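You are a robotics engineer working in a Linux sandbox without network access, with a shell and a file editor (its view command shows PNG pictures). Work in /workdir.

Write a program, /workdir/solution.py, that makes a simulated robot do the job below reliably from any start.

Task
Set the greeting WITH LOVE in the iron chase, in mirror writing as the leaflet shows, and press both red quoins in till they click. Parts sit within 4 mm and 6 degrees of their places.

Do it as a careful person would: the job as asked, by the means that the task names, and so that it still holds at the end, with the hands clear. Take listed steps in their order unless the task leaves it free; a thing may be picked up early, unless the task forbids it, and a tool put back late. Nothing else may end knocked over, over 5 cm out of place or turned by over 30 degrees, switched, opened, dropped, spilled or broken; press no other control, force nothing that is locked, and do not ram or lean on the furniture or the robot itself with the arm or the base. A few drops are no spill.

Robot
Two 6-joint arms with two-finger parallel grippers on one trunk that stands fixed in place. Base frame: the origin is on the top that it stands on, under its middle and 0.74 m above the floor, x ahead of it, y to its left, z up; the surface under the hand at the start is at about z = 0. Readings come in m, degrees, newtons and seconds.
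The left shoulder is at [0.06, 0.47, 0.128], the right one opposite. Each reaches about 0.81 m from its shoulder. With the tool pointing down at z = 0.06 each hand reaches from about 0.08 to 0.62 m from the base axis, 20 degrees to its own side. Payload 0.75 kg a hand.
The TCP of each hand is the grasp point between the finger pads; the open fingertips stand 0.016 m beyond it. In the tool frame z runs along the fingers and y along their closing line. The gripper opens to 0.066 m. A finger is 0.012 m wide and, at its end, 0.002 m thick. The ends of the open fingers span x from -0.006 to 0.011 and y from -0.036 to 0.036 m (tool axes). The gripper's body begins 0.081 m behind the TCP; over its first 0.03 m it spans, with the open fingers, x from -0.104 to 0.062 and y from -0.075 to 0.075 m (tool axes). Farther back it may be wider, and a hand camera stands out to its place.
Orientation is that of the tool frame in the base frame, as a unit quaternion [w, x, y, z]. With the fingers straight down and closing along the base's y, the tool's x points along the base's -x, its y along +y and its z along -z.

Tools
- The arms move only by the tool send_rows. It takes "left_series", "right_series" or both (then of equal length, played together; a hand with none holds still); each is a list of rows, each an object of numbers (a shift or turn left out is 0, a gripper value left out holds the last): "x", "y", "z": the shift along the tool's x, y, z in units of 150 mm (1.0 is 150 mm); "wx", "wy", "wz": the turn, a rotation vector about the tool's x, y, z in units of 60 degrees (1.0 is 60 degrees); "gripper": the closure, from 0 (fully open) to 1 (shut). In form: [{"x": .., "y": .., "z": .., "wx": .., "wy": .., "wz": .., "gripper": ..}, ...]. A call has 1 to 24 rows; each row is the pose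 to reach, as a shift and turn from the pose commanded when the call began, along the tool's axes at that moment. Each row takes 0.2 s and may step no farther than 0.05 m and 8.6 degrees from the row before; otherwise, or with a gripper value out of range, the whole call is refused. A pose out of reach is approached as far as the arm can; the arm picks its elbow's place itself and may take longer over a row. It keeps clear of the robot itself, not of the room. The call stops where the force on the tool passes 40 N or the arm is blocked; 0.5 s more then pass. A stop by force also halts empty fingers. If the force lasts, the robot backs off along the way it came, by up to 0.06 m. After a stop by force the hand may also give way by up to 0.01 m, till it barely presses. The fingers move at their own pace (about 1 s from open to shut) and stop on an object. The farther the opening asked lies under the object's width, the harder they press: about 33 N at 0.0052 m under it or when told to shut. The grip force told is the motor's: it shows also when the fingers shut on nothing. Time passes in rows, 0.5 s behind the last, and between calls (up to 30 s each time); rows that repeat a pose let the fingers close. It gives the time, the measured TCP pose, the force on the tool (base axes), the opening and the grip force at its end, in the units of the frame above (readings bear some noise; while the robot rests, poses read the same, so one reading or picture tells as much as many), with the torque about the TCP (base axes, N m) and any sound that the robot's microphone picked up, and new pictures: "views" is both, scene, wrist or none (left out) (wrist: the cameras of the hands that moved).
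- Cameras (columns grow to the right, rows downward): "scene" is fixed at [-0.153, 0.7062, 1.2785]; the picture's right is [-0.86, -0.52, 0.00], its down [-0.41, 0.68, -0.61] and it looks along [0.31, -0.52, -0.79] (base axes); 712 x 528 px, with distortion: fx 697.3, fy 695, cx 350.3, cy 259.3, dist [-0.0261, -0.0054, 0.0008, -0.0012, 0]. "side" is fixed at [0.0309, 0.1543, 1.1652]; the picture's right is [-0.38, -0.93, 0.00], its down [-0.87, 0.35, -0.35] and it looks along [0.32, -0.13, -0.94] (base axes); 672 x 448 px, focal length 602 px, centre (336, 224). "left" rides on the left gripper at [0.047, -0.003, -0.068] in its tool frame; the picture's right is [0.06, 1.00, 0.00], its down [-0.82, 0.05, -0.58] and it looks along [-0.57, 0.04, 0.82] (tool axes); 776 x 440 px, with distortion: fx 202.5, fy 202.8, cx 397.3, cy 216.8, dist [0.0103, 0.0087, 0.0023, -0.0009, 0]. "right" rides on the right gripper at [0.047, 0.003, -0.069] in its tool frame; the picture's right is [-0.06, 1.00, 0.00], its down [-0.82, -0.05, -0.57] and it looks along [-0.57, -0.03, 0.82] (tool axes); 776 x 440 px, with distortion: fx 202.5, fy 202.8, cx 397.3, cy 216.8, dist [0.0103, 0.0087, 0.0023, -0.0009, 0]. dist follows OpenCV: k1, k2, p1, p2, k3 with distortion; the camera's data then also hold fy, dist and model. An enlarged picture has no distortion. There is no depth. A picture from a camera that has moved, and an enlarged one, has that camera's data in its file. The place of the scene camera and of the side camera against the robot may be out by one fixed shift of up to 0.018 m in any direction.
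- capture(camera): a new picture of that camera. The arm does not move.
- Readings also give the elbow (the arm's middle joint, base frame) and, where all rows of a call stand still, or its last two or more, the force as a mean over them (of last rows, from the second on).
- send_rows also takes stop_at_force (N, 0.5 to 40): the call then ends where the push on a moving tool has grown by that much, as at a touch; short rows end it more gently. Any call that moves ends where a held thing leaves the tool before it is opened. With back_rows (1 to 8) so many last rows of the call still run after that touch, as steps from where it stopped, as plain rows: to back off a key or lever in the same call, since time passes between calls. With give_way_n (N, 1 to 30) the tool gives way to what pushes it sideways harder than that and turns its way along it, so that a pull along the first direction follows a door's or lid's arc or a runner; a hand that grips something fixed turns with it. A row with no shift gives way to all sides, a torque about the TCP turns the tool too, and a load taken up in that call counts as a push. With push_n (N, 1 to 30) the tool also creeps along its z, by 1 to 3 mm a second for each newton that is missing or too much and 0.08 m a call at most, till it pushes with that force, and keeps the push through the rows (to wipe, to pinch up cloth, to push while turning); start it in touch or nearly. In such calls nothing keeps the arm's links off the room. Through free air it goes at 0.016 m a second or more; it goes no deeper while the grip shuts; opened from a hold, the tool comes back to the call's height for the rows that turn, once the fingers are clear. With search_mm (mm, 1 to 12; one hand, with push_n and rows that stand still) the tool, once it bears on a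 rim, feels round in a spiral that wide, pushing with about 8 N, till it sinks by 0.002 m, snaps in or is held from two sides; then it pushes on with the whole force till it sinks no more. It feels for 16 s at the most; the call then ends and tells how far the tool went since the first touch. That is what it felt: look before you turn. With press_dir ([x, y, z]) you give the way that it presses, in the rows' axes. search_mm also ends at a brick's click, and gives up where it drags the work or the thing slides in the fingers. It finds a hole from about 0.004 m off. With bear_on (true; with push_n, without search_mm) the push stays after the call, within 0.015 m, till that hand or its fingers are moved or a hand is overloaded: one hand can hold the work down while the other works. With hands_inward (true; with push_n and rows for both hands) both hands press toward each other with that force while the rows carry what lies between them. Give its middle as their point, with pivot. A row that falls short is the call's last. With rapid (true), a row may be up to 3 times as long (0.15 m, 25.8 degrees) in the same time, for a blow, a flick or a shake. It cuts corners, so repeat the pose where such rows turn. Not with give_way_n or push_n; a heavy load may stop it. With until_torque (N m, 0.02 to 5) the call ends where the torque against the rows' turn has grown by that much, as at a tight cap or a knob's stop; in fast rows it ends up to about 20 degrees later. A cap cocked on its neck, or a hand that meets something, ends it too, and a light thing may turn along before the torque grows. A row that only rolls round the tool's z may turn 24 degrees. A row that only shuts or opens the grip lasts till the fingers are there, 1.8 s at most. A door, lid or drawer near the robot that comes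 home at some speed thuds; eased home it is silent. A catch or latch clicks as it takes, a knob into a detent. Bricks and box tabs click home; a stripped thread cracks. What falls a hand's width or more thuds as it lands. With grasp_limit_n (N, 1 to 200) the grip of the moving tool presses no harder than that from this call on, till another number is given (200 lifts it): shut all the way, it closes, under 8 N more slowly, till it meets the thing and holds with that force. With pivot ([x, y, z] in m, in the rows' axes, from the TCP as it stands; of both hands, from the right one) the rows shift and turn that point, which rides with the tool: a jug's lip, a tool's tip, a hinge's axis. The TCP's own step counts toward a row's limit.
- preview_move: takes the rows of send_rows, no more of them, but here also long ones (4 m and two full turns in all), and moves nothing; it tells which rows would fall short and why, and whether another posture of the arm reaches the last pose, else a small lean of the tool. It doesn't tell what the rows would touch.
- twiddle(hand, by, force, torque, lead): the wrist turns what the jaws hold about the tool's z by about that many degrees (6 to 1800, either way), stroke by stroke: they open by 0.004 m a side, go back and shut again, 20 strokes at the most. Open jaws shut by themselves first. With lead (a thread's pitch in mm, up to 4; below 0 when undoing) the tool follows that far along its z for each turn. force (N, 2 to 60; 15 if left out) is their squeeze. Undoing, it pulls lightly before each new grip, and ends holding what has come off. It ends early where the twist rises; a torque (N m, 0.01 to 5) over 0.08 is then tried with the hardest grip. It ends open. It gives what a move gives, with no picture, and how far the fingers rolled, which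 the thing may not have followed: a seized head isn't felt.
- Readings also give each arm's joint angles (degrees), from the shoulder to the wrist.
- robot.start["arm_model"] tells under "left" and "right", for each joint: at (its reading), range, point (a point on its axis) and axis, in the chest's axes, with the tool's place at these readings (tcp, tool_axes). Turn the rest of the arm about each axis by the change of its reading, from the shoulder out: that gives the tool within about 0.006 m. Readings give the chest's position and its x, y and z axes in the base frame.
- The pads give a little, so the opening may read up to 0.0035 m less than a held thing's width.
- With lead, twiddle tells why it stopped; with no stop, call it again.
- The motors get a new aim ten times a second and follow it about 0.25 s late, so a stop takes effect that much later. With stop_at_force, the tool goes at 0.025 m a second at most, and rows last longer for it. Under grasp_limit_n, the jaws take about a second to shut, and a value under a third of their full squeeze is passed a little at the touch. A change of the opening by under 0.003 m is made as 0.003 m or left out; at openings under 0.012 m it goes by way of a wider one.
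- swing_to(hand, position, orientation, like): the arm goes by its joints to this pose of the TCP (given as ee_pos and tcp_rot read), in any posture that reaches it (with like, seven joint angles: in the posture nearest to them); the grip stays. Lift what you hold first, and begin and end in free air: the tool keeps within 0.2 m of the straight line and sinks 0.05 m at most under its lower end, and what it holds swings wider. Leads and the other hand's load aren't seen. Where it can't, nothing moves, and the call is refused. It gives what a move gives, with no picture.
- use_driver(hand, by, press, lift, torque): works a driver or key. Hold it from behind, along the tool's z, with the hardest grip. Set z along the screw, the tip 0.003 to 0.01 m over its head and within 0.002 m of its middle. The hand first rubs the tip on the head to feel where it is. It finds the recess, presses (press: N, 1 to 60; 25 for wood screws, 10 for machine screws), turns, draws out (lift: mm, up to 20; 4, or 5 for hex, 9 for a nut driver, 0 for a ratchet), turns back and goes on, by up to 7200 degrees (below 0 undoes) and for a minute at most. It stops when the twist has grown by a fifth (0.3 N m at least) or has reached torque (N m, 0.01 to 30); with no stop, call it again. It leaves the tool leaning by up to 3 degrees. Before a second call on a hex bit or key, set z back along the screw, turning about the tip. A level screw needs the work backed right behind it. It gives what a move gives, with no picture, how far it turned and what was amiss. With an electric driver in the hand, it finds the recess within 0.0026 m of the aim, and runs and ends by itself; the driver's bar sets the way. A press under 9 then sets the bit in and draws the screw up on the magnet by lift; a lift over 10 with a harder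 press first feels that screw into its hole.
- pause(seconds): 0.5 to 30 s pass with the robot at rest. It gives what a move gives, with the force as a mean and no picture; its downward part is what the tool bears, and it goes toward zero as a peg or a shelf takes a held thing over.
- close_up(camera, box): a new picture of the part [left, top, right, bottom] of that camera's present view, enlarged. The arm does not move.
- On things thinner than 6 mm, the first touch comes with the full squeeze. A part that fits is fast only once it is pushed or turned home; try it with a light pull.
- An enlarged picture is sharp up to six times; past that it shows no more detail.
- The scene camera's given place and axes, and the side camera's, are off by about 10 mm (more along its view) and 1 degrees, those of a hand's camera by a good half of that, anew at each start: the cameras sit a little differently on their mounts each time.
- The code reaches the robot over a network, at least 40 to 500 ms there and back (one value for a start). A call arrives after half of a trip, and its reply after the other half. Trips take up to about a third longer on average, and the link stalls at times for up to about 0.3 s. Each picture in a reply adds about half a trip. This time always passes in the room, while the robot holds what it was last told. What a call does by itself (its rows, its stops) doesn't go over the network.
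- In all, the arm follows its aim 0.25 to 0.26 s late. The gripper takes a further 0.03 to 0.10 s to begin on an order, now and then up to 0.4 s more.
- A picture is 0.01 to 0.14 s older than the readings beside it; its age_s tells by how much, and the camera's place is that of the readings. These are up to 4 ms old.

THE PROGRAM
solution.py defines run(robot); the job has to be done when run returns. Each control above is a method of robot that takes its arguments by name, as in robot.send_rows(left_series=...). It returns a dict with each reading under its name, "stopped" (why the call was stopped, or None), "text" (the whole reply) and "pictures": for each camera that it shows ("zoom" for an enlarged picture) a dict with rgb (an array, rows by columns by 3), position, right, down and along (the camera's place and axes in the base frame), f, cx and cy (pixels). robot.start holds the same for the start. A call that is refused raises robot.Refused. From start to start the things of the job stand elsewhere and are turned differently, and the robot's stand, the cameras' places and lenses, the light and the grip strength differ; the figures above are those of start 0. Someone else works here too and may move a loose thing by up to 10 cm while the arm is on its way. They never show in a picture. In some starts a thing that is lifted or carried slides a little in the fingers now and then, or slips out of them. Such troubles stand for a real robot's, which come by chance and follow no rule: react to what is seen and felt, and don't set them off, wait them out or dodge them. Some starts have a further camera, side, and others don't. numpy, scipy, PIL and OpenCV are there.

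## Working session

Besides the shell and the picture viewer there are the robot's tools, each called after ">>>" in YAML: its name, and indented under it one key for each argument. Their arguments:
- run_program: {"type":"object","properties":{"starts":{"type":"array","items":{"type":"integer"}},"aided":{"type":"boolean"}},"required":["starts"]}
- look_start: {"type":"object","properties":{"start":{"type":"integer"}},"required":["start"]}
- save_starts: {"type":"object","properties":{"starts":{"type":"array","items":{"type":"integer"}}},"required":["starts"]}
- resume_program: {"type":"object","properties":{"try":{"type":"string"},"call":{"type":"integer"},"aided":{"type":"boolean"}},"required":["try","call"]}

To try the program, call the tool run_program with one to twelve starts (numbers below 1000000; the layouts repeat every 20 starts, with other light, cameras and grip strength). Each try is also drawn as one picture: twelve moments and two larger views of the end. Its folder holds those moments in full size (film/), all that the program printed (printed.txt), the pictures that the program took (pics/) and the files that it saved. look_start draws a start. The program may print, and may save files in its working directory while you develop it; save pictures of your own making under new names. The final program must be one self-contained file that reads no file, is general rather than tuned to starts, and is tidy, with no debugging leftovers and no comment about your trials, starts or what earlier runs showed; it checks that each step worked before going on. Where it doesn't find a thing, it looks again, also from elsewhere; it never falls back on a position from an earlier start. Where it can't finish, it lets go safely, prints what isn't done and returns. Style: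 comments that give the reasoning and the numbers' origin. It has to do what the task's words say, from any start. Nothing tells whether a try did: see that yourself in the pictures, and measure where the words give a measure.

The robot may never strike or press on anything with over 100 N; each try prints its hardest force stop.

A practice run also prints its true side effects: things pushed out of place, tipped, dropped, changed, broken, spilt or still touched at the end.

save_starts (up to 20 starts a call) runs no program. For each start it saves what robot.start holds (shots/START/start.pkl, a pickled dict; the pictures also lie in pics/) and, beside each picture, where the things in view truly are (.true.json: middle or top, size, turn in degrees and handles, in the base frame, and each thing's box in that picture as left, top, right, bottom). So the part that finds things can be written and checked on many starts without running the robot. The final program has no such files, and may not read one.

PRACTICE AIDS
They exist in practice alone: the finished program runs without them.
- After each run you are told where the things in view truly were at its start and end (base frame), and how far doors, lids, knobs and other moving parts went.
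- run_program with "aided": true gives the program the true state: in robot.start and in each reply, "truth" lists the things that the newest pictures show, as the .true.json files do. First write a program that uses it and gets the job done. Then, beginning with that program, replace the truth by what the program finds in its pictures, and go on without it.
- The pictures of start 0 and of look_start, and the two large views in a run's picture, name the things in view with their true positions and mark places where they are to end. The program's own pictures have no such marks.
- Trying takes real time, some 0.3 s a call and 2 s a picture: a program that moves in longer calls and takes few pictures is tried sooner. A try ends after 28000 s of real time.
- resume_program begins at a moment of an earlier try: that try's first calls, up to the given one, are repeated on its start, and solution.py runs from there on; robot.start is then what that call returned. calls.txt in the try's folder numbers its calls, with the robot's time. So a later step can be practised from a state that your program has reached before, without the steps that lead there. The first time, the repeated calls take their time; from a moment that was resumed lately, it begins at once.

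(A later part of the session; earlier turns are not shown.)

```bash
cd /workdir; cat > summ.py <<'EOF'
import json,pickle,glob,numpy as np
for s in range(20):
    st=pickle.load(open(f'shots/{s}/start.pkl','rb'))
    T={}
    for c in ['scene','side','left','right']:
        try: t=json.load(open(f'shots/{s}/pics/000_{c}.true.json'))['things']
        except Exception as e: continue
        for th in t: T[(th['name'],tuple(th['centre']))]=th
    print('=====',s,list(st['pictures']),'L',st['left_ee_pos'],'R',st['right_ee_pos'],st['chest position'], 'scene',st['pictures']['scene']['position'], 'side',st['pictures']['side']['position'] if 'side' in st['pictures'] else None)
    for k,th in T.items():
        print('   %-22s'%th['name'],th['centre'],th['size'],th['yaw'],th['tilt'],th['foot_top_z'], {a:b for a,b in th.items() if a not in ('name','centre','size','yaw','tilt','foot_top_z','box')} or '')
EOF
python3 summ.py | head -190
```

```text
===== 0 ['scene', 'right', 'left', 'side'] L [0.395, 0.4687, 0.2021] R [0.2878, -0.3043, 0.3189] [0.0001, -0.0, 0.128] scene [-0.153   0.7062  1.2785] side [0.0309 0.1543 1.1652]
   iron chase             [0.326, -0.251, 0.017] [0.202, 0.121, 0.016] -4.0 0 [0.009, 0.025] 
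   wooden spacing bar     [0.485, -0.217, 0.023] [0.189, 0.024, 0.011] -90.0 0 [0.017, 0.028] 
   letter o block         [0.211, -0.111, 0.021] [0.036, 0.034, 0.023] 20.0 0 [0.009, 0.032] 
   letter t block         [0.506, 0.03, 0.021] [0.029, 0.034, 0.023] 148.0 0 [0.009, 0.032] 
   heart block            [0.407, -0.069, 0.021] [0.03, 0.034, 0.023] 27.0 0 [0.009, 0.032] 
   letter w block         [0.357, -0.148, 0.021] [0.04, 0.034, 0.023] -167.0 0 [0.009, 0.032] 
   letter e block         [0.386, 0.074, 0.018] [0.027, 0.034, 0.023] -57.0 21 [0.0, 0.036] 
   letter v block         [0.194, -0.427, 0.019] [0.033, 0.034, 0.023] 52.0 20 [0.0, 0.038] 
   letter h block         [0.145, -0.323, 0.012] [0.031, 0.034, 0.023] -39.0 0 [0.0, 0.023] 
   letter l block         [0.178, -0.211, 0.012] [0.024, 0.034, 0.023] -88.0 0 [0.0, 0.023] 
   hexagon block          [0.263, -0.451, 0.021] [0.034, 0.034, 0.023] -75.0 0 [0.009, 0.032] 
   letter i block         [0.411, -0.159, 0.021] [0.016, 0.034, 0.023] 96.0 0 [0.009, 0.032] 
   red spring quoin       [0.523, -0.381, 0.019] [0.022, 0.033, 0.019] 44.0 0 [0.009, 0.028] 
   red spring quoin       [0.555, -0.465, 0.019] [0.022, 0.033, 0.019] -123.0 0 [0.009, 0.028] 
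   brown spacer strip     [0.455, 0.387, 0.021] [0.15, 0.016, 0.004] -90.0 0 [0.019, 0.023] 
   teal back cover        [0.35, 0.387, 0.037] [0.15, 0.056, 0.055] -90.0 0 [0.009, 0.064] 
===== 1 ['scene', 'right', 'left', 'side'] L [0.2876, 0.0075, 0.2164] R [0.349, -0.3871, 0.2759] [-0.0, -0.0, 0.128] scene [ 0.0488 -1.1718  0.925 ] side [ 0.0465 -0.3341  1.027 ]
   iron chase             [0.35, -0.217, 0.017] [0.202, 0.121, 0.016] -90.0 0 [0.009, 0.025] 
   wooden spacing bar     [0.485, -0.217, 0.023] [0.189, 0.024, 0.011] -90.0 0 [0.017, 0.028] 
   letter o block         [0.207, -0.133, 0.021] [0.036, 0.034, 0.023] 70.0 0 [0.009, 0.032] 
   letter t block         [0.531, -0.216, 0.021] [0.029, 0.034, 0.023] -30.0 0 [0.009, 0.032] 
   heart block            [0.355, 0.05, 0.021] [0.03, 0.034, 0.023] -116.0 0 [0.009, 0.032] 
   letter w block         [0.5, 0.019, 0.021] [0.04, 0.034, 0.023] 34.0 0 [0.009, 0.032] 
   letter e block         [0.289, -0.046, 0.021] [0.027, 0.034, 0.023] -170.0 0 [0.009, 0.032] 
   letter v block         [0.23, -0.332, 0.021] [0.033, 0.034, 0.023] 129.0 0 [0.009, 0.032] 
   letter h block         [0.436, -0.364, 0.021] [0.031, 0.034, 0.023] -108.0 0 [0.009, 0.032] 
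   letter l block         [0.208, -0.219, 0.021] [0.024, 0.034, 0.023] 65.0 0 [0.009, 0.032] 
   hexagon block          [0.57, -0.486, 0.018] [0.034, 0.034, 0.023] -69.0 18 [0.0, 0.036] 
   letter i block         [0.32, -0.453, 0.021] [0.016, 0.034, 0.023] 80.0 0 [0.009, 0.032] 
   red spring quoin       [0.535, -0.146, 0.019] [0.022, 0.033, 0.019] -83.0 0 [0.009, 0.028] 
   red spring quoin       [0.209, -0.421, 0.019] [0.022, 0.033, 0.019] 2.0 0 [0.009, 0.028] 
   letter k block         [0.27, 0.018, 0.021] [0.028, 0.034, 0.023] -85.0 0 [0.009, 0.032] 
   letter f block         [0.344, -0.377, 0.021] [0.026, 0.034, 0.023] -88.0 0 [0.009, 0.032] 
===== 2 ['scene', 'right', 'left', 'side'] L [0.3961, 0.4686, 0.2829] R [0.3199, -0.475, 0.29] [-0.0002, -0.0001, 0.1282] scene [0.0044 0.715  0.8306] side [0.0613 0.1182 1.1677]
   iron chase             [0.35, -0.217, 0.017] [0.202, 0.121, 0.016] -90.0 0 [0.009, 0.025] 
   wooden spacing bar     [0.485, -0.217, 0.023] [0.189, 0.024, 0.011] -90.0 0 [0.017, 0.028] 
   letter o block         [0.307, -0.076, 0.021] [0.036, 0.034, 0.023] -55.0 0 [0.009, 0.032] 
   letter t block         [0.258, -0.142, 0.021] [0.029, 0.034, 0.023] -81.0 0 [0.009, 0.032] 
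   heart block            [0.368, 0.082, 0.016] [0.03, 0.034, 0.023] 98.0 20 [0.0, 0.032] 
   letter w block         [0.535, -0.22, 0.021] [0.04, 0.034, 0.023] -161.0 0 [0.009, 0.032] 
   letter e block         [0.223, -0.033, 0.021] [0.027, 0.034, 0.023] 180.0 0 [0.009, 0.032] 
   letter v block         [0.25, -0.334, 0.021] [0.033, 0.034, 0.023] 18.0 0 [0.009, 0.032] 
   letter h block         [0.187, -0.188, 0.017] [0.031, 0.034, 0.023] 99.0 18 [0.0, 0.034] 
   letter l block         [0.295, -0.394, 0.021] [0.024, 0.034, 0.023] -144.0 0 [0.009, 0.032] 
   hexagon block          [0.435, -0.486, 0.021] [0.034, 0.034, 0.023] 172.0 0 [0.009, 0.032] 
   letter i block         [0.586, -0.479, 0.012] [0.016, 0.034, 0.023] 169.0 0 [0.0, 0.023] 
   red spring quoin       [0.478, -0.403, 0.019] [0.022, 0.033, 0.019] -80.0 0 [0.009, 0.028] 
   red spring quoin       [0.527, -0.479, 0.019] [0.022, 0.033, 0.019] -13.0 0 [0.009, 0.028] 
   brown spacer strip     [0.455, 0.387, 0.021] [0.15, 0.016, 0.004] -90.0 0 [0.019, 0.023] 
   teal front cover       [0.428, 0.582, 0.024] [0.15, 0.056, 0.01] -90.0 0 [0.019, 0.029] 
===== 3 ['scene', 'right', 'left', 'side'] L [0.395, 0.4686, 0.2019] R [0.3268, -0.3735, 0.3082] [-0.0002, -0.0001, 0.1281] scene [-0.3967  0.9109  1.4761] side [0.0024 0.1991 1.0988]
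   iron chase             [0.327, -0.211, 0.017] [0.202, 0.121, 0.016] -89.0 0 [0.009, 0.025] 
   wooden spacing bar     [0.462, -0.208, 0.023] [0.189, 0.024, 0.011] -89.0 0 [0.017, 0.028] 
   letter o block         [0.453, 0.066, 0.021] [0.036, 0.034, 0.023] 85.0 0 [0.009, 0.032] 
   letter t block         [0.407, -0.363, 0.021] [0.029, 0.034, 0.023] -49.0 0 [0.009, 0.032] 
   heart block            [0.157, -0.102, 0.017] [0.03, 0.034, 0.023] -49.0 13 [0.0, 0.033] 
   letter w block         [0.185, -0.014, 0.021] [0.04, 0.034, 0.023] 13.0 0 [0.009, 0.032] 
   letter e block         [0.477, 0.012, 0.021] [0.027, 0.034, 0.023] 155.0 0 [0.009, 0.032] 
   letter v block         [0.201, -0.175, 0.021] [0.033, 0.034, 0.023] -160.0 0 [0.009, 0.032] 
   letter h block         [0.306, -0.486, 0.021] [0.031, 0.034, 0.023] 47.0 0 [0.009, 0.032] 
   letter l block         [0.233, -0.275, 0.021] [0.024, 0.034, 0.023] 151.0 0 [0.009, 0.032] 
   hexagon block          [0.505, -0.219, 0.021] [0.034, 0.034, 0.023] 4.0 0 [0.009, 0.032] 
   letter i block         [0.195, -0.404, 0.021] [0.016, 0.034, 0.023] 20.0 0 [0.009, 0.032] 
   red spring quoin       [0.268, -0.351, 0.019] [0.022, 0.033, 0.019] -103.0 0 [0.009, 0.028] 
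   red spring quoin       [0.473, -0.481, 0.019] [0.022, 0.033, 0.019] -134.0 0 [0.009, 0.028] 
   brown spacer strip     [0.455, 0.387, 0.021] [0.15, 0.016, 0.004] -90.0 0 [0.019, 0.023] 
   teal back cover        [0.35, 0.387, 0.037] [0.15, 0.056, 0.055] -90.0 0 [0.009, 0.064] 
===== 4 ['scene', 'right', 'left', 'side'] L [0.3943, 0.4685, 0.2018] R [0.2984, -0.2941, 0.3242] [0.0001, 0.0, 0.1281] scene [-0.317   0.7998  0.9844] side [0.1846 0.0608 1.1096]
   iron chase             [0.35, -0.217, 0.017] [0.202, 0.121, 0.016] -90.0 0 [0.009, 0.025] 
   wooden spacing bar     [0.485, -0.217, 0.023] [0.189, 0.024, 0.011] -90.0 0 [0.017, 0.028] 
   letter o block         [0.146, -0.178, 0.012] [0.036, 0.034, 0.023] -111.0 0 [0.0, 0.023] 
   letter t block         [0.498, 0.064, 0.021] [0.029, 0.034, 0.023] 59.0 0 [0.009, 0.032] 
   heart block            [0.395, 0.028, 0.021] [0.03, 0.034, 0.023] -174.0 0 [0.009, 0.032] 
   letter w block         [0.241, -0.234, 0.021] [0.04, 0.034, 0.023] -163.0 0 [0.009, 0.032] 
   letter e block         [0.419, -0.066, 0.021] [0.027, 0.034, 0.023] -77.0 0 [0.009, 0.032] 
   letter v block         [0.205, -0.092, 0.021] [0.033, 0.034, 0.023] 136.0 0 [0.009, 0.032] 
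   letter h block         [0.183, -0.428, 0.016] [0.031, 0.034, 0.023] 8.0 20 [0.0, 0.032] 
   letter l block         [0.216, -0.331, 0.021] [0.024, 0.034, 0.023] 56.0 0 [0.009, 0.032] 
   hexagon block          [0.279, -0.439, 0.021] [0.034, 0.034, 0.023] 45.0 0 [0.009, 0.032] 
   letter i block         [0.434, -0.354, 0.021] [0.016, 0.034, 0.023] -157.0 0 [0.009, 0.032] 
   red spring quoin       [0.478, -0.395, 0.019] [0.022, 0.033, 0.019] -163.0 0 [0.009, 0.028] 
   red spring quoin       [0.187, -0.477, 0.015] [0.022, 0.033, 0.019] 82.0 19 [0.0, 0.03] 
   brown spacer strip     [0.455, 0.387, 0.021] [0.15, 0.016, 0.004] -90.0 0 [0.019, 0.023] 
   teal back cover        [0.35, 0.387, 0.037] [0.15, 0.056, 0.055] -90.0 0 [0.009, 0.064] 
===== 5 ['scene', 'right', 'left', 'side'] L [0.3946, 0.4701, 0.2017] R [0.325, -0.397, 0.3436] [-0.0001, -0.0001, 0.1279] scene [-0.064   0.489   0.9283] side [-0.1739 -0.2246  1.3748]
   iron chase             [0.35, -0.217, 0.017] [0.202, 0.121, 0.016] -90.0 0 [0.009, 0.025] 
   wooden spacing bar     [0.485, -0.217, 0.023] [0.189, 0.024, 0.011] -90.0 0 [0.017, 0.028] 
   letter o block         [0.231, -0.072, 0.021] [0.036, 0.034, 0.023] 79.0 0 [0.009, 0.032] 
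   letter t block         [0.41, -0.004, 0.021] [0.029, 0.034, 0.023] -47.0 0 [0.009, 0.032] 
   heart block            [0.292, 0.081, 0.017] [0.03, 0.034, 0.023] 80.0 22 [0.0, 0.033] 
   letter w block         [0.164, -0.231, 0.012] [0.04, 0.034, 0.023] 94.0 0 [0.0, 0.023] 
   letter e block         [0.491, -0.003, 0.021] [0.027, 0.034, 0.023] 142.0 0 [0.009, 0.032] 
   letter v block         [0.178, -0.34, 0.016] [0.033, 0.034, 0.023] 127.0 12 [0.0, 0.033] 
   letter h block         [0.441, -0.333, 0.021] [0.031, 0.034, 0.023] 2.0 0 [0.009, 0.032] 
   letter l block         [0.27, -0.383, 0.021] [0.024, 0.034, 0.023] -46.0 0 [0.009, 0.032] 
   hexagon block          [0.234, -0.161, 0.021] [0.034, 0.034, 0.023] -49.0 0 [0.009, 0.032] 
   letter i block         [0.44, -0.221, 0.021] [0.016, 0.034, 0.023] -169.0 0 [0.009, 0.032] 
   red spring quoin       [0.185, -0.409, 0.014] [0.022, 0.033, 0.019] -54.0 17 [0.0, 0.029] 
   red spring quoin       [0.499, -0.417, 0.019] [0.022, 0.033, 0.019] 138.0 0 [0.009, 0.028] 
   brown spacer strip     [0.455, 0.387, 0.021] [0.15, 0.016, 0.004] -90.0 0 [0.019, 0.023] 
   teal back cover        [0.35, 0.387, 0.037] [0.15, 0.056, 0.055] -90.0 0 [0.009, 0.064] 
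===== 6 ['scene', 'right', 'left', 'side'] L [0.2872, -0.0072, 0.2158] R [0.3084, -0.3983, 0.258] [0.0002, 0.0001, 0.1279] scene [ 0.0056 -1.2852  0.8387] side [-0.0108 -0.4578  0.9784]
   iron chase             [0.35, -0.317, 0.017] [0.202, 0.121, 0.016] -90.0 0 [0.009, 0.025] 
   wooden spacing bar     [0.485, -0.317, 0.023] [0.189, 0.024, 0.011] -90.0 0 [0.017, 0.028] 
   letter o block         [0.134, -0.219, 0.012] [0.036, 0.034, 0.023] -77.0 0 [0.0, 0.023] 
   letter t block         [0.312, -0.024, 0.018] [0.029, 0.034, 0.023] -58.0 19 [0.0, 0.036] 
   heart block            [0.177, -0.106, 0.012] [0.03, 0.034, 0.023] -163.0 0 [0.0, 0.023] 
   letter w block         [0.359, -0.123, 0.021] [0.04, 0.034, 0.023] 131.0 0 [0.009, 0.032] 
   letter e block         [0.524, -0.08, 0.021] [0.027, 0.034, 0.023] 17.0 0 [0.009, 0.032] 
   letter v block         [0.418, -0.502, 0.021] [0.033, 0.034, 0.023] 100.0 0 [0.009, 0.032] 
   letter h block         [0.189, -0.597, 0.017] [0.031, 0.034, 0.023] -74.0 23 [0.0, 0.035] 
   letter l block         [0.239, -0.348, 0.021] [0.024, 0.034, 0.023] -8.0 0 [0.009, 0.032] 
   hexagon block          [0.232, -0.271, 0.021] [0.034, 0.034, 0.023] -106.0 0 [0.009, 0.032] 
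   letter i block         [0.268, -0.524, 0.021] [0.016, 0.034, 0.023] 120.0 0 [0.009, 0.032] 
   red spring quoin       [0.22, -0.398, 0.019] [0.022, 0.033, 0.019] -179.0 0 [0.009, 0.028] 
   red spring quoin       [0.536, -0.589, 0.019] [0.022, 0.033, 0.019] 25.0 0 [0.009, 0.028] 
   letter k block         [0.27, -0.082, 0.021] [0.028, 0.034, 0.023] -85.0 0 [0.009, 0.032] 
   brown spacer strip     [0.305, 0.092, 0.021] [0.15, 0.016, 0.004] -90.0 0 [0.019, 0.023] 
===== 7 ['scene', 'right', 'left', 'side'] L [0.2879, -0.0027, 0.2164] R [0.295, -0.3384, 0.2639] [0.0, 0.0, 0.1278] scene [-0.0041  0.2306  0.7843] side [ 0.0087 -0.4255  1.2838]
   iron chase             [0.35, -0.217, 0.017] [0.202, 0.121, 0.016] -90.0 0 [0.009, 0.025] 
   wooden spacing bar     [0.485, -0.217, 0.023] [0.189, 0.024, 0.011] -90.0 0 [0.017, 0.028] 
   letter o block         [0.393, -0.049, 0.021] [0.036, 0.034, 0.023] 122.0 0 [0.009, 0.032] 
   letter t block         [0.441, -0.189, 0.021] [0.029, 0.034, 0.023] 91.0 0 [0.009, 0.032] 
   heart block            [0.212, 0.018, 0.021] [0.03, 0.034, 0.023] -90.0 0 [0.009, 0.032] 
   letter w block         [0.215, -0.221, 0.021] [0.04, 0.034, 0.023] -47.0 0 [0.009, 0.032] 
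   letter e block         [0.497, 0.044, 0.021] [0.027, 0.034, 0.023] -162.0 0 [0.009, 0.032] 
   letter v block         [0.21, -0.124, 0.021] [0.033, 0.034, 0.023] -176.0 0 [0.009, 0.032] 
   letter h block         [0.243, -0.477, 0.021] [0.031, 0.034, 0.023] 153.0 0 [0.009, 0.032] 
   letter l block         [0.237, -0.279, 0.021] [0.024, 0.034, 0.023] 170.0 0 [0.009, 0.032] 
   hexagon block          [0.348, -0.464, 0.021] [0.034, 0.034, 0.023] -97.0 0 [0.009, 0.032] 
   letter i block         [0.499, -0.354, 0.021] [0.016, 0.034, 0.023] 81.0 0 [0.009, 0.032] 
   red spring quoin       [0.247, -0.354, 0.019] [0.022, 0.033, 0.019] -38.0 0 [0.009, 0.028] 
   red spring quoin       [0.172, -0.408, 0.011] [0.022, 0.033, 0.019] -28.0 90 [0.0, 0.022] 
   letter k block         [0.27, 0.018, 0.021] [0.028, 0.034, 0.023] -85.0 0 [0.009, 0.032] 
   letter f block         [0.344, -0.377, 0.021] [0.026, 0.034, 0.023] -88.0 0 [0.009, 0.032] 
===== 8 ['scene', 'right', 'left', 'side'] L [0.3955, 0.4704, 0.257] R [0.3067, -0.3503, 0.2642] [-0.0001, 0.0001, 0.128] scene [-0.1323  0.5971  0.8295] side [-0.1247  0.051   1.0787]
   iron chase             [0.35, -0.217, 0.017] [0.202, 0.121, 0.016] -90.0 0 [0.009, 0.025] 
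   wooden spacing bar     [0.485, -0.217, 0.023] [0.189, 0.024, 0.011] -90.0 0 [0.017, 0.028] 
   letter o block         [0.237, -0.173, 0.021] [0.036, 0.034, 0.023] 173.0 0 [0.009, 0.032] 
   letter t block         [0.256, -0.096, 0.021] [0.029, 0.034, 0.023] 93.0 0 [0.009, 0.032] 
   heart block            [0.44, -0.178, 0.021] [0.03, 0.034, 0.023] -178.0 0 [0.009, 0.032] 
   letter w block         [0.433, -0.036, 0.021] [0.04, 0.034, 0.023] 134.0 0 [0.009, 0.032] 
   letter e block         [0.508, 0.007, 0.021] [0.027, 0.034, 0.023] -18.0 0 [0.009, 0.032] 
   letter v block         [0.472, -0.4, 0.021] [0.033, 0.034, 0.023] 18.0 0 [0.009, 0.032] 
   letter h block         [0.236, -0.347, 0.021] [0.031, 0.034, 0.023] 99.0 0 [0.009, 0.032] 
   letter l block         [0.13, -0.288, 0.012] [0.024, 0.034, 0.023] 80.0 0 [0.0, 0.023] 
   hexagon block          [0.416, -0.47, 0.021] [0.034, 0.034, 0.023] 118.0 0 [0.009, 0.032] 
   letter i block         [0.257, -0.498, 0.021] [0.016, 0.034, 0.023] 68.0 0 [0.009, 0.032] 
   red spring quoin       [0.442, -0.31, 0.019] [0.022, 0.033, 0.019] 146.0 0 [0.009, 0.028] 
   red spring quoin       [0.528, -0.268, 0.019] [0.022, 0.033, 0.019] -86.0 0 [0.009, 0.028] 
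   letter f block         [0.344, -0.377, 0.021] [0.026, 0.034, 0.023] -88.0 0 [0.009, 0.032] 
   brown spacer strip     [0.455, 0.387, 0.021] [0.15, 0.016, 0.004] -90.0 0 [0.019, 0.023] 
===== 9 ['scene', 'right', 'left', 'side'] L [0.3945, 0.4701, 0.2022] R [0.259, -0.3297, 0.3473] [-0.0001, -0.0001, 0.128] scene [-0.0236  0.6861  0.8007] side [0.0612 0.1003 1.1201]
   iron chase             [0.35, -0.217, 0.017] [0.202, 0.121, 0.016] -90.0 0 [0.009, 0.025] 
   wooden spacing bar     [0.485, -0.217, 0.023] [0.189, 0.024, 0.011] -90.0 0 [0.017, 0.028] 
   letter o block         [0.459, 0.046, 0.021] [0.036, 0.034, 0.023] -3.0 0 [0.009, 0.032] 
   letter t block         [0.23, -0.218, 0.021] [0.029, 0.034, 0.023] 97.0 0 [0.009, 0.032] 
   heart block            [0.519, 0.004, 0.021] [0.03, 0.034, 0.023] -34.0 0 [0.009, 0.032] 
   letter w block         [0.202, -0.115, 0.021] [0.04, 0.034, 0.023] -13.0 0 [0.009, 0.032] 
   letter e block         [0.192, -0.003, 0.018] [0.027, 0.034, 0.023] 145.0 21 [0.0, 0.037] 
   letter v block         [0.23, -0.271, 0.021] [0.033, 0.034, 0.023] 96.0 0 [0.009, 0.032] 
   letter h block         [0.34, -0.428, 0.021] [0.031, 0.034, 0.023] 100.0 0 [0.009, 0.032] 
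   letter l block         [0.105, -0.218, 0.012] [0.024, 0.034, 0.023] -2.0 0 [0.0, 0.023] 
   hexagon block          [0.208, -0.447, 0.021] [0.034, 0.034, 0.023] 21.0 0 [0.009, 0.032] 
   letter i block         [0.486, -0.39, 0.021] [0.016, 0.034, 0.023] -114.0 0 [0.009, 0.032] 
   red spring quoin       [0.258, -0.384, 0.019] [0.022, 0.033, 0.019] 64.0 0 [0.009, 0.028] 
   red spring quoin       [0.539, -0.319, 0.019] [0.022, 0.033, 0.019] -141.0 0 [0.009, 0.028] 
   brown spacer strip     [0.455, 0.387, 0.021] [0.15, 0.016, 0.004] -90.0 0 [0.019, 0.023] 
   teal back cover        [0.35, 0.387, 0.037] [0.15, 0.056, 0.055] -90.0 0 [0.009, 0.064] 
===== 10 ['scene', 'right', 'left', 'side'] L [0.3958, 0.4715, 0.259] R [0.323, -0.3967, 0.266] [-0.0001, -0.0001, 0.128] scene [-0.218   0.4189  1.0154] side [-0.1266  0.1232  1.516 ]
   iron chase             [0.35, -0.217, 0.017] [0.202, 0.121, 0.016] -90.0 0 [0.009, 0.025] 
   wooden spacing bar     [0.485, -0.217, 0.023] [0.189, 0.024, 0.011] -90.0 0 [0.017, 0.028] 
   letter o block         [0.252, -0.377, 0.021] [0.036, 0.034, 0.023] 75.0 0 [0.009, 0.032] 
   letter t block         [0.345, 0.057, 0.021] [0.029, 0.034, 0.023] -36.0 0 [0.009, 0.032] 
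   heart block            [0.205, -0.137, 0.021] [0.03, 0.034, 0.023] 25.0 0 [0.009, 0.032] 
   letter w block         [0.333, -0.046, 0.021] [0.04, 0.034, 0.023] 10.0 0 [0.009, 0.032] 
   letter e block         [0.223, -0.02, 0.021] [0.027, 0.034, 0.023] -172.0 0 [0.009, 0.032] 
   letter v block         [0.19, -0.294, 0.018] [0.033, 0.034, 0.023] 153.0 18 [0.0, 0.036] 
   letter h block         [0.26, -0.491, 0.021] [0.031, 0.034, 0.023] 118.0 0 [0.009, 0.032] 
   letter l block         [0.073, -0.254, 0.012] [0.024, 0.034, 0.023] -93.0 0 [0.0, 0.023] 
   hexagon block          [0.504, -0.485, 0.021] [0.034, 0.034, 0.023] 76.0 0 [0.009, 0.032] 
   letter i block         [0.159, -0.382, 0.012] [0.016, 0.034, 0.023] -178.0 0 [0.0, 0.023] 
   red spring quoin       [0.537, -0.412, 0.019] [0.022, 0.033, 0.019] 46.0 0 [0.009, 0.028] 
   red spring quoin       [0.441, -0.464, 0.019] [0.022, 0.033, 0.019] -1.0 0 [0.009, 0.028] 
   letter f block         [0.344, -0.377, 0.021] [0.026, 0.034, 0.023] -88.0 0 [0.009, 0.032] 
   brown spacer strip     [0.455, 0.387, 0.021] [0.15, 0.016, 0.004] -90.0 0 [0.019, 0.023] 
===== 11 ['scene', 'right', 'left', 'side'] L [0.2878, -0.0074, 0.2119] R [0.3492, -0.3668, 0.2731] [-0.0, 0.0001, 0.128] scene [-0.0162  0.4114  1.1751] side [ 0.5195 -0.3187  1.0053]
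   iron chase             [0.35, -0.217, 0.017] [0.202, 0.121, 0.016] -90.0 0 [0.009, 0.025] 
   wooden spacing bar     [0.485, -0.217, 0.023] [0.189, 0.024, 0.011] -90.0 0 [0.017, 0.028] Traceback (most recent call last):
  File "/workdir/summ.py", line 11, in <module>
    print('   %-22s'%th['name'],th['centre'],th['size'],th['yaw'],th['tilt'],th['foot_top_z'], {a:b for a,b in th.items() if a not in ('name','centre','size','yaw','tilt','foot_top_z','box')} or '')
    ~~~~~^^^^^^^^^^^^^^^^^^^^^^^^^^^^^^^^^^^^^^^^^^^^^^^^^^^^^^^^^^^^^^^^^^^^^^^^^^^^^^^^^^^^^^^^^^^^^^^^^^^^^^^^^^^^^^^^^^^^^^^^^^^^^^^^^^^^^^^^^^^^^^^^^^^^^^^^^^^^^^^^^^^^^^^^^^^^^^^^^^^^^^^^^^^^^
BrokenPipeError: [Errno 32] Broken pipe
```

```bash
cd /workdir; python3 summ.py | tail -n +188 | sed -e 's/ block//; s/letter //; s/\[0.0[0-9]*, 0.034, 0.023\]//; s/  */ /g' | grep -v -E "brown|teal"
```

```text
===== 11 ['scene', 'right', 'left', 'side'] L [0.2878, -0.0074, 0.2119] R [0.3492, -0.3668, 0.2731] [-0.0, 0.0001, 0.128] scene [-0.0162 0.4114 1.1751] side [ 0.5195 -0.3187 1.0053]
 iron chase [0.35, -0.217, 0.017] [0.202, 0.121, 0.016] -90.0 0 [0.009, 0.025] 
 wooden spacing bar [0.485, -0.217, 0.023] [0.189, 0.024, 0.011] -90.0 0 [0.017, 0.028] 
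 o [0.252, -0.225, 0.021] 27.0 0 [0.009, 0.032] 
 t [0.347, 0.055, 0.021] -45.0 0 [0.009, 0.032] 
 heart [0.194, -0.033, 0.019] -144.0 22 [0.0, 0.038] 
 w [0.397, -0.074, 0.021] -88.0 0 [0.009, 0.032] 
 e [0.235, -0.149, 0.021] -65.0 0 [0.009, 0.032] 
 v [0.392, -0.433, 0.021] 72.0 0 [0.009, 0.032] 
 h [0.184, -0.344, 0.016] 176.0 19 [0.0, 0.032] 
 l [0.377, -0.494, 0.021] 32.0 0 [0.009, 0.032] 
 hexagon [0.505, -0.423, 0.021] 5.0 0 [0.009, 0.032] 
 i [0.474, -0.485, 0.021] 178.0 0 [0.009, 0.032] 
 red spring quoin [0.205, -0.484, 0.019] [0.022, 0.033, 0.019] 111.0 0 [0.009, 0.028] 
 red spring quoin [0.552, -0.481, 0.019] [0.022, 0.033, 0.019] 48.0 0 [0.009, 0.028] 
 k [0.27, 0.018, 0.021] -85.0 0 [0.009, 0.032] 
 f [0.344, -0.377, 0.021] -88.0 0 [0.009, 0.032] 
===== 12 ['scene', 'right', 'left', 'side'] L [0.3957, 0.4688, 0.2731] R [0.3567, -0.3763, 0.2805] [-0.0, 0.0002, 0.1279] scene [-0.1632 0.7749 1.1648] side [-0.0963 0.0642 1.0979]
 iron chase [0.35, -0.217, 0.017] [0.202, 0.121, 0.016] -90.0 0 [0.009, 0.025] 
 wooden spacing bar [0.485, -0.217, 0.023] [0.189, 0.024, 0.011] -90.0 0 [0.017, 0.028] 
 o [0.248, -0.053, 0.021] 61.0 0 [0.009, 0.032] 
 t [0.181, -0.311, 0.012] 13.0 0 [0.0, 0.023] 
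 heart [0.357, -0.004, 0.021] 107.0 0 [0.009, 0.032] 
 w [0.225, -0.115, 0.021] 111.0 0 [0.009, 0.032] 
 e [0.416, 0.065, 0.021] 168.0 0 [0.009, 0.032] 
 v [0.535, -0.214, 0.021] 20.0 0 [0.009, 0.032] 
 h [0.208, -0.234, 0.021] -146.0 0 [0.009, 0.032] 
 l [0.236, -0.477, 0.021] 57.0 0 [0.009, 0.032] 
 hexagon [0.482, -0.43, 0.021] -155.0 0 [0.009, 0.032] 
 i [0.381, -0.499, 0.021] -51.0 0 [0.009, 0.032] 
 red spring quoin [0.46, -0.499, 0.019] [0.022, 0.033, 0.019] 90.0 0 [0.009, 0.028] 
 red spring quoin [0.226, -0.415, 0.019] [0.022, 0.033, 0.019] -11.0 0 [0.009, 0.028] 
 f [0.344, -0.377, 0.021] -88.0 0 [0.009, 0.032] 
===== 13 ['scene', 'right', 'left', 'side'] L [0.3947, 0.4698, 0.2021] R [0.3946, -0.469, 0.202] [0.0, 0.0001, 0.128] scene [-0.2764 0.5492 0.7423] side [-0.0039 0.0144 1.1126]
 iron chase [0.324, -0.208, 0.017] [0.202, 0.121, 0.016] -88.0 0 [0.009, 0.025] 
 wooden spacing bar [0.459, -0.204, 0.023] [0.189, 0.024, 0.011] -88.0 0 [0.017, 0.028] 
 o [0.173, -0.059, 0.021] 132.0 0 [0.009, 0.032] 
 t [0.47, 0.065, 0.021] -179.0 0 [0.009, 0.032] 
 heart [0.213, -0.191, 0.021] -81.0 0 [0.009, 0.032] 
 w [0.201, -0.13, 0.021] 119.0 0 [0.009, 0.032] 
 e [0.404, 0.055, 0.021] 86.0 0 [0.009, 0.032] 
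 v [0.182, -0.4, 0.021] 171.0 0 [0.009, 0.032] 
 h [0.489, -0.468, 0.021] 73.0 0 [0.009, 0.032] 
 l [0.269, -0.351, 0.021] 29.0 0 [0.009, 0.032] 
 hexagon [0.503, -0.232, 0.021] -93.0 0 [0.009, 0.032] 
 i [0.474, -0.379, 0.021] -9.0 0 [0.009, 0.032] 
 red spring quoin [0.523, -0.416, 0.019] [0.022, 0.033, 0.019] -6.0 0 [0.009, 0.028] 
 red spring quoin [0.211, -0.28, 0.019] [0.022, 0.033, 0.019] -120.0 0 [0.009, 0.028] 
===== 14 ['scene', 'right', 'left', 'side'] L [0.3951, 0.4722, 0.242] R [0.3063, -0.3465, 0.2488] [0.0001, -0.0001, 0.1279] scene [-0.256 0.6377 0.6306] side [0.007 0.0819 1.0843]
 iron chase [0.35, -0.217, 0.017] [0.202, 0.121, 0.016] -90.0 0 [0.009, 0.025] 
 wooden spacing bar [0.485, -0.217, 0.023] [0.189, 0.024, 0.011] -90.0 0 [0.017, 0.028] 
 o [0.235, -0.071, 0.021] 27.0 0 [0.009, 0.032] 
 t [0.372, 0.075, 0.018] 54.0 19 [0.0, 0.036] 
 heart [0.177, -0.218, 0.012] 68.0 0 [0.0, 0.023] 
 w [0.39, 0.016, 0.021] 170.0 0 [0.009, 0.032] 
 e [0.471, 0.029, 0.021] -73.0 0 [0.009, 0.032] 
 v [0.315, -0.054, 0.021] -110.0 0 [0.009, 0.032] 
 h [0.236, -0.209, 0.021] 168.0 0 [0.009, 0.032] 
 l [0.194, -0.334, 0.019] -47.0 25 [0.0, 0.038] 
 hexagon [0.219, -0.274, 0.021] -111.0 0 [0.009, 0.032] 
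 i [0.491, -0.335, 0.021] 87.0 0 [0.009, 0.032] 
 red spring quoin [0.217, -0.45, 0.019] [0.022, 0.033, 0.019] -73.0 0 [0.009, 0.028] 
 red spring quoin [0.37, -0.461, 0.019] [0.022, 0.033, 0.019] -63.0 0 [0.009, 0.028] 
 f [0.344, -0.377, 0.021] -88.0 0 [0.009, 0.032] 
===== 15 ['scene', 'right', 'left', 'side'] L [0.2881, -0.0017, 0.2174] R [0.2862, -0.4088, 0.2863] [0.0001, 0.0002, 0.1279] scene [-0.3214 0.3473 0.9983] side [ 0.0329 -0.5338 1.2726]
 iron chase [0.35, -0.217, 0.017] [0.202, 0.121, 0.016] -90.0 0 [0.009, 0.025] 
 wooden spacing bar [0.485, -0.217, 0.023] [0.189, 0.024, 0.011] -90.0 0 [0.017, 0.028] 
 o [0.485, 0.006, 0.021] 160.0 0 [0.009, 0.032] 
 t [0.217, -0.285, 0.021] 15.0 0 [0.009, 0.032] 
 heart [0.335, 0.047, 0.021] 48.0 0 [0.009, 0.032] 
 w [0.187, -0.133, 0.018] 39.0 14 [0.0, 0.036] 
 e [0.433, 0.015, 0.021] -4.0 0 [0.009, 0.032] 
 v [0.392, -0.432, 0.021] 125.0 0 [0.009, 0.032] 
 h [0.253, -0.216, 0.021] -101.0 0 [0.009, 0.032] 
 l [0.484, -0.398, 0.021] 67.0 0 [0.009, 0.032] 
 hexagon [0.156, -0.294, 0.012] -133.0 0 [0.0, 0.023] 
 i [0.413, -0.498, 0.021] 126.0 0 [0.009, 0.032] 
 red spring quoin [0.29, -0.422, 0.019] [0.022, 0.033, 0.019] -87.0 0 [0.009, 0.028] 
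 red spring quoin [0.469, -0.484, 0.019] [0.022, 0.033, 0.019] 92.0 0 [0.009, 0.028] 
 k [0.27, 0.018, 0.021] -85.0 0 [0.009, 0.032] 
 f [0.344, -0.377, 0.021] -88.0 0 [0.009, 0.032] 
===== 16 ['scene', 'right', 'left', 'side'] L [0.3945, 0.4686, 0.2019] R [0.3036, -0.3937, 0.3251] [0.0001, 0.0, 0.128] scene [-0.1765 0.6374 0.7373] side [-0.0347 0.0745 1.1018]
 iron chase [0.35, -0.217, 0.017] [0.202, 0.121, 0.016] -90.0 0 [0.009, 0.025] 
 wooden spacing bar [0.485, -0.217, 0.023] [0.189, 0.024, 0.011] -90.0 0 [0.017, 0.028] 
 o [0.163, -0.001, 0.012] 25.0 0 [0.0, 0.023] 
 t [0.433, 0.044, 0.021] -66.0 0 [0.009, 0.032] 
 heart [0.498, 0.016, 0.021] 76.0 0 [0.009, 0.032] 
 w [0.366, 0.065, 0.021] -121.0 0 [0.009, 0.032] 
 e [0.253, -0.129, 0.021] 173.0 0 [0.009, 0.032] 
 v [0.422, -0.49, 0.021] -87.0 0 [0.009, 0.032] 
 h [0.192, -0.433, 0.018] 90.0 25 [0.0, 0.036] 
 l [0.335, -0.486, 0.021] 24.0 0 [0.009, 0.032] 
 hexagon [0.521, -0.367, 0.021] -52.0 0 [0.009, 0.032] 
 i [0.23, -0.32, 0.021] -160.0 0 [0.009, 0.032] 
 red spring quoin [0.397, -0.439, 0.019] [0.022, 0.033, 0.019] -97.0 0 [0.009, 0.028] 
 red spring quoin [0.515, -0.475, 0.019] [0.022, 0.033, 0.019] 100.0 0 [0.009, 0.028] 
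===== 17 ['scene', 'right', 'left', 'side'] L [0.3954, 0.4696, 0.2454] R [0.2942, -0.3371, 0.2515] [0.0001, -0.0002, 0.128] scene [0.0801 0.6051 0.8694] side [0.0244 0.0528 1.0857]
 iron chase [0.27, -0.219, 0.017] [0.202, 0.121, 0.016] 55.0 0 [0.009, 0.025] 
 wooden spacing bar [0.477, -0.21, 0.023] [0.189, 0.024, 0.011] -90.0 0 [0.017, 0.028] 
 o [0.371, 0.066, 0.021] 18.0 0 [0.009, 0.032] 
 t [0.427, -0.174, 0.021] -13.0 0 [0.009, 0.032] 
 heart [0.436, 0.041, 0.021] -70.0 0 [0.009, 0.032] 
 w [0.529, -0.178, 0.021] 171.0 0 [0.009, 0.032] 
 e [0.184, -0.024, 0.019] 64.0 22 [0.0, 0.037] 
 v [0.174, -0.388, 0.017] 120.0 14 [0.0, 0.033] 
 h [0.301, -0.45, 0.021] 81.0 0 [0.009, 0.032] 
 l [0.277, -0.392, 0.021] -159.0 0 [0.009, 0.032] 
 hexagon [0.429, -0.295, 0.021] 61.0 0 [0.009, 0.032] 
 i [0.223, -0.407, 0.021] -178.0 0 [0.009, 0.032] 
 red spring quoin [0.439, -0.37, 0.019] [0.022, 0.033, 0.019] 58.0 0 [0.009, 0.028] 
 red spring quoin [0.413, -0.426, 0.019] [0.022, 0.033, 0.019] -47.0 0 [0.009, 0.028] 
 f [0.336, -0.37, 0.021] -88.0 0 [0.009, 0.032] 
===== 18 ['scene', 'right', 'left', 'side'] L [0.3947, 0.4684, 0.2022] R [0.3343, -0.3777, 0.3221] [0.0, 0.0001, 0.128] scene [-0.2194 0.6358 1.2276] side [0.0958 0.0963 1.138 ]
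 iron chase [0.35, -0.217, 0.017] [0.202, 0.121, 0.016] -90.0 0 [0.009, 0.025] 
 wooden spacing bar [0.485, -0.217, 0.023] [0.189, 0.024, 0.011] -90.0 0 [0.017, 0.028] 
 o [0.196, -0.064, 0.02] 48.0 21 [0.0, 0.04] 
 t [0.22, -0.127, 0.021] 169.0 0 [0.009, 0.032] 
 heart [0.273, -0.055, 0.021] 100.0 0 [0.009, 0.032] 
 w [0.335, -0.071, 0.021] 100.0 0 [0.009, 0.032] 
 e [0.444, 0.065, 0.021] -72.0 0 [0.009, 0.032] 
 v [0.439, -0.486, 0.021] -50.0 0 [0.009, 0.032] 
 h [0.335, -0.47, 0.021] -173.0 0 [0.009, 0.032] 
 l [0.215, -0.281, 0.021] 15.0 0 [0.009, 0.032] 
 hexagon [0.206, -0.384, 0.021] 34.0 0 [0.009, 0.032] 
 i [0.536, -0.214, 0.021] 155.0 0 [0.009, 0.032] 
 red spring quoin [0.217, -0.465, 0.019] [0.022, 0.033, 0.019] 8.0 0 [0.009, 0.028] 
 red spring quoin [0.424, -0.403, 0.019] [0.022, 0.033, 0.019] -136.0 0 [0.009, 0.028] 
===== 19 ['scene', 'right', 'left', 'side'] L [0.3942, 0.4686, 0.202] R [0.2913, -0.4161, 0.3194] [-0.0002, -0.0001, 0.128] scene [-0.2697 0.6231 0.7385] side [-0.0836 0.3106 1.4364]
 iron chase [0.35, -0.217, 0.017] [0.202, 0.121, 0.016] -90.0 0 [0.009, 0.025] 
 wooden spacing bar [0.485, -0.217, 0.023] [0.189, 0.024, 0.011] -90.0 0 [0.017, 0.028] 
 o [0.135, -0.185, 0.012] 152.0 0 [0.0, 0.023] 
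 t [0.474, 0.016, 0.021] -178.0 0 [0.009, 0.032] 
 heart [0.273, -0.076, 0.021] 15.0 0 [0.009, 0.032] 
 w [0.228, -0.141, 0.021] 109.0 0 [0.009, 0.032] 
 e [0.354, -0.054, 0.021] -140.0 0 [0.009, 0.032] 
 v [0.235, -0.446, 0.021] 166.0 0 [0.009, 0.032] 
 h [0.222, -0.218, 0.021] 163.0 0 [0.009, 0.032] 
 l [0.108, -0.348, 0.012] 175.0 0 [0.0, 0.023] 
 hexagon [0.235, -0.361, 0.021] -138.0 0 [0.009, 0.032] 
 i [0.441, -0.317, 0.021] 177.0 0 [0.009, 0.032] 
 red spring quoin [0.53, -0.414, 0.019] [0.022, 0.033, 0.019] -126.0 0 [0.009, 0.028] 
 red spring quoin [0.339, -0.493, 0.019] [0.022, 0.033, 0.019] 74.0 0 [0.009, 0.028] 
```

```bash
cd /workdir; mkdir -p tmp; python3 -c "
import cv2,numpy as np
for c,(w,h) in [('side',(672,448)),('scene',(712,528))]:
  for k in range(0,20,6):
    ims=[]
    for s in range(k,k+6):
        im=cv2.imread(f'shots/{s}/pics/000_{c}.png')
        if im is None: im=np.zeros((h,w,3),np.uint8)
        print(c,s,im.shape)
        im=cv2.resize(im,(w,h))
        cv2.putText(im,str(s),(5,25),0,1,(0,0,255),2); ims.append(im)
    cv2.imwrite(f'tmp/m_{c}_{k}.png',np.vstack([np.hstack(ims[:3]),np.hstack(ims[3:])]))
" 2>&1 | grep -v WARN | awk '{print $1,$3,$4}' | sort | uniq -c
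```

```text
     24 scene (528, 712,
     24 side (448, 672,
```

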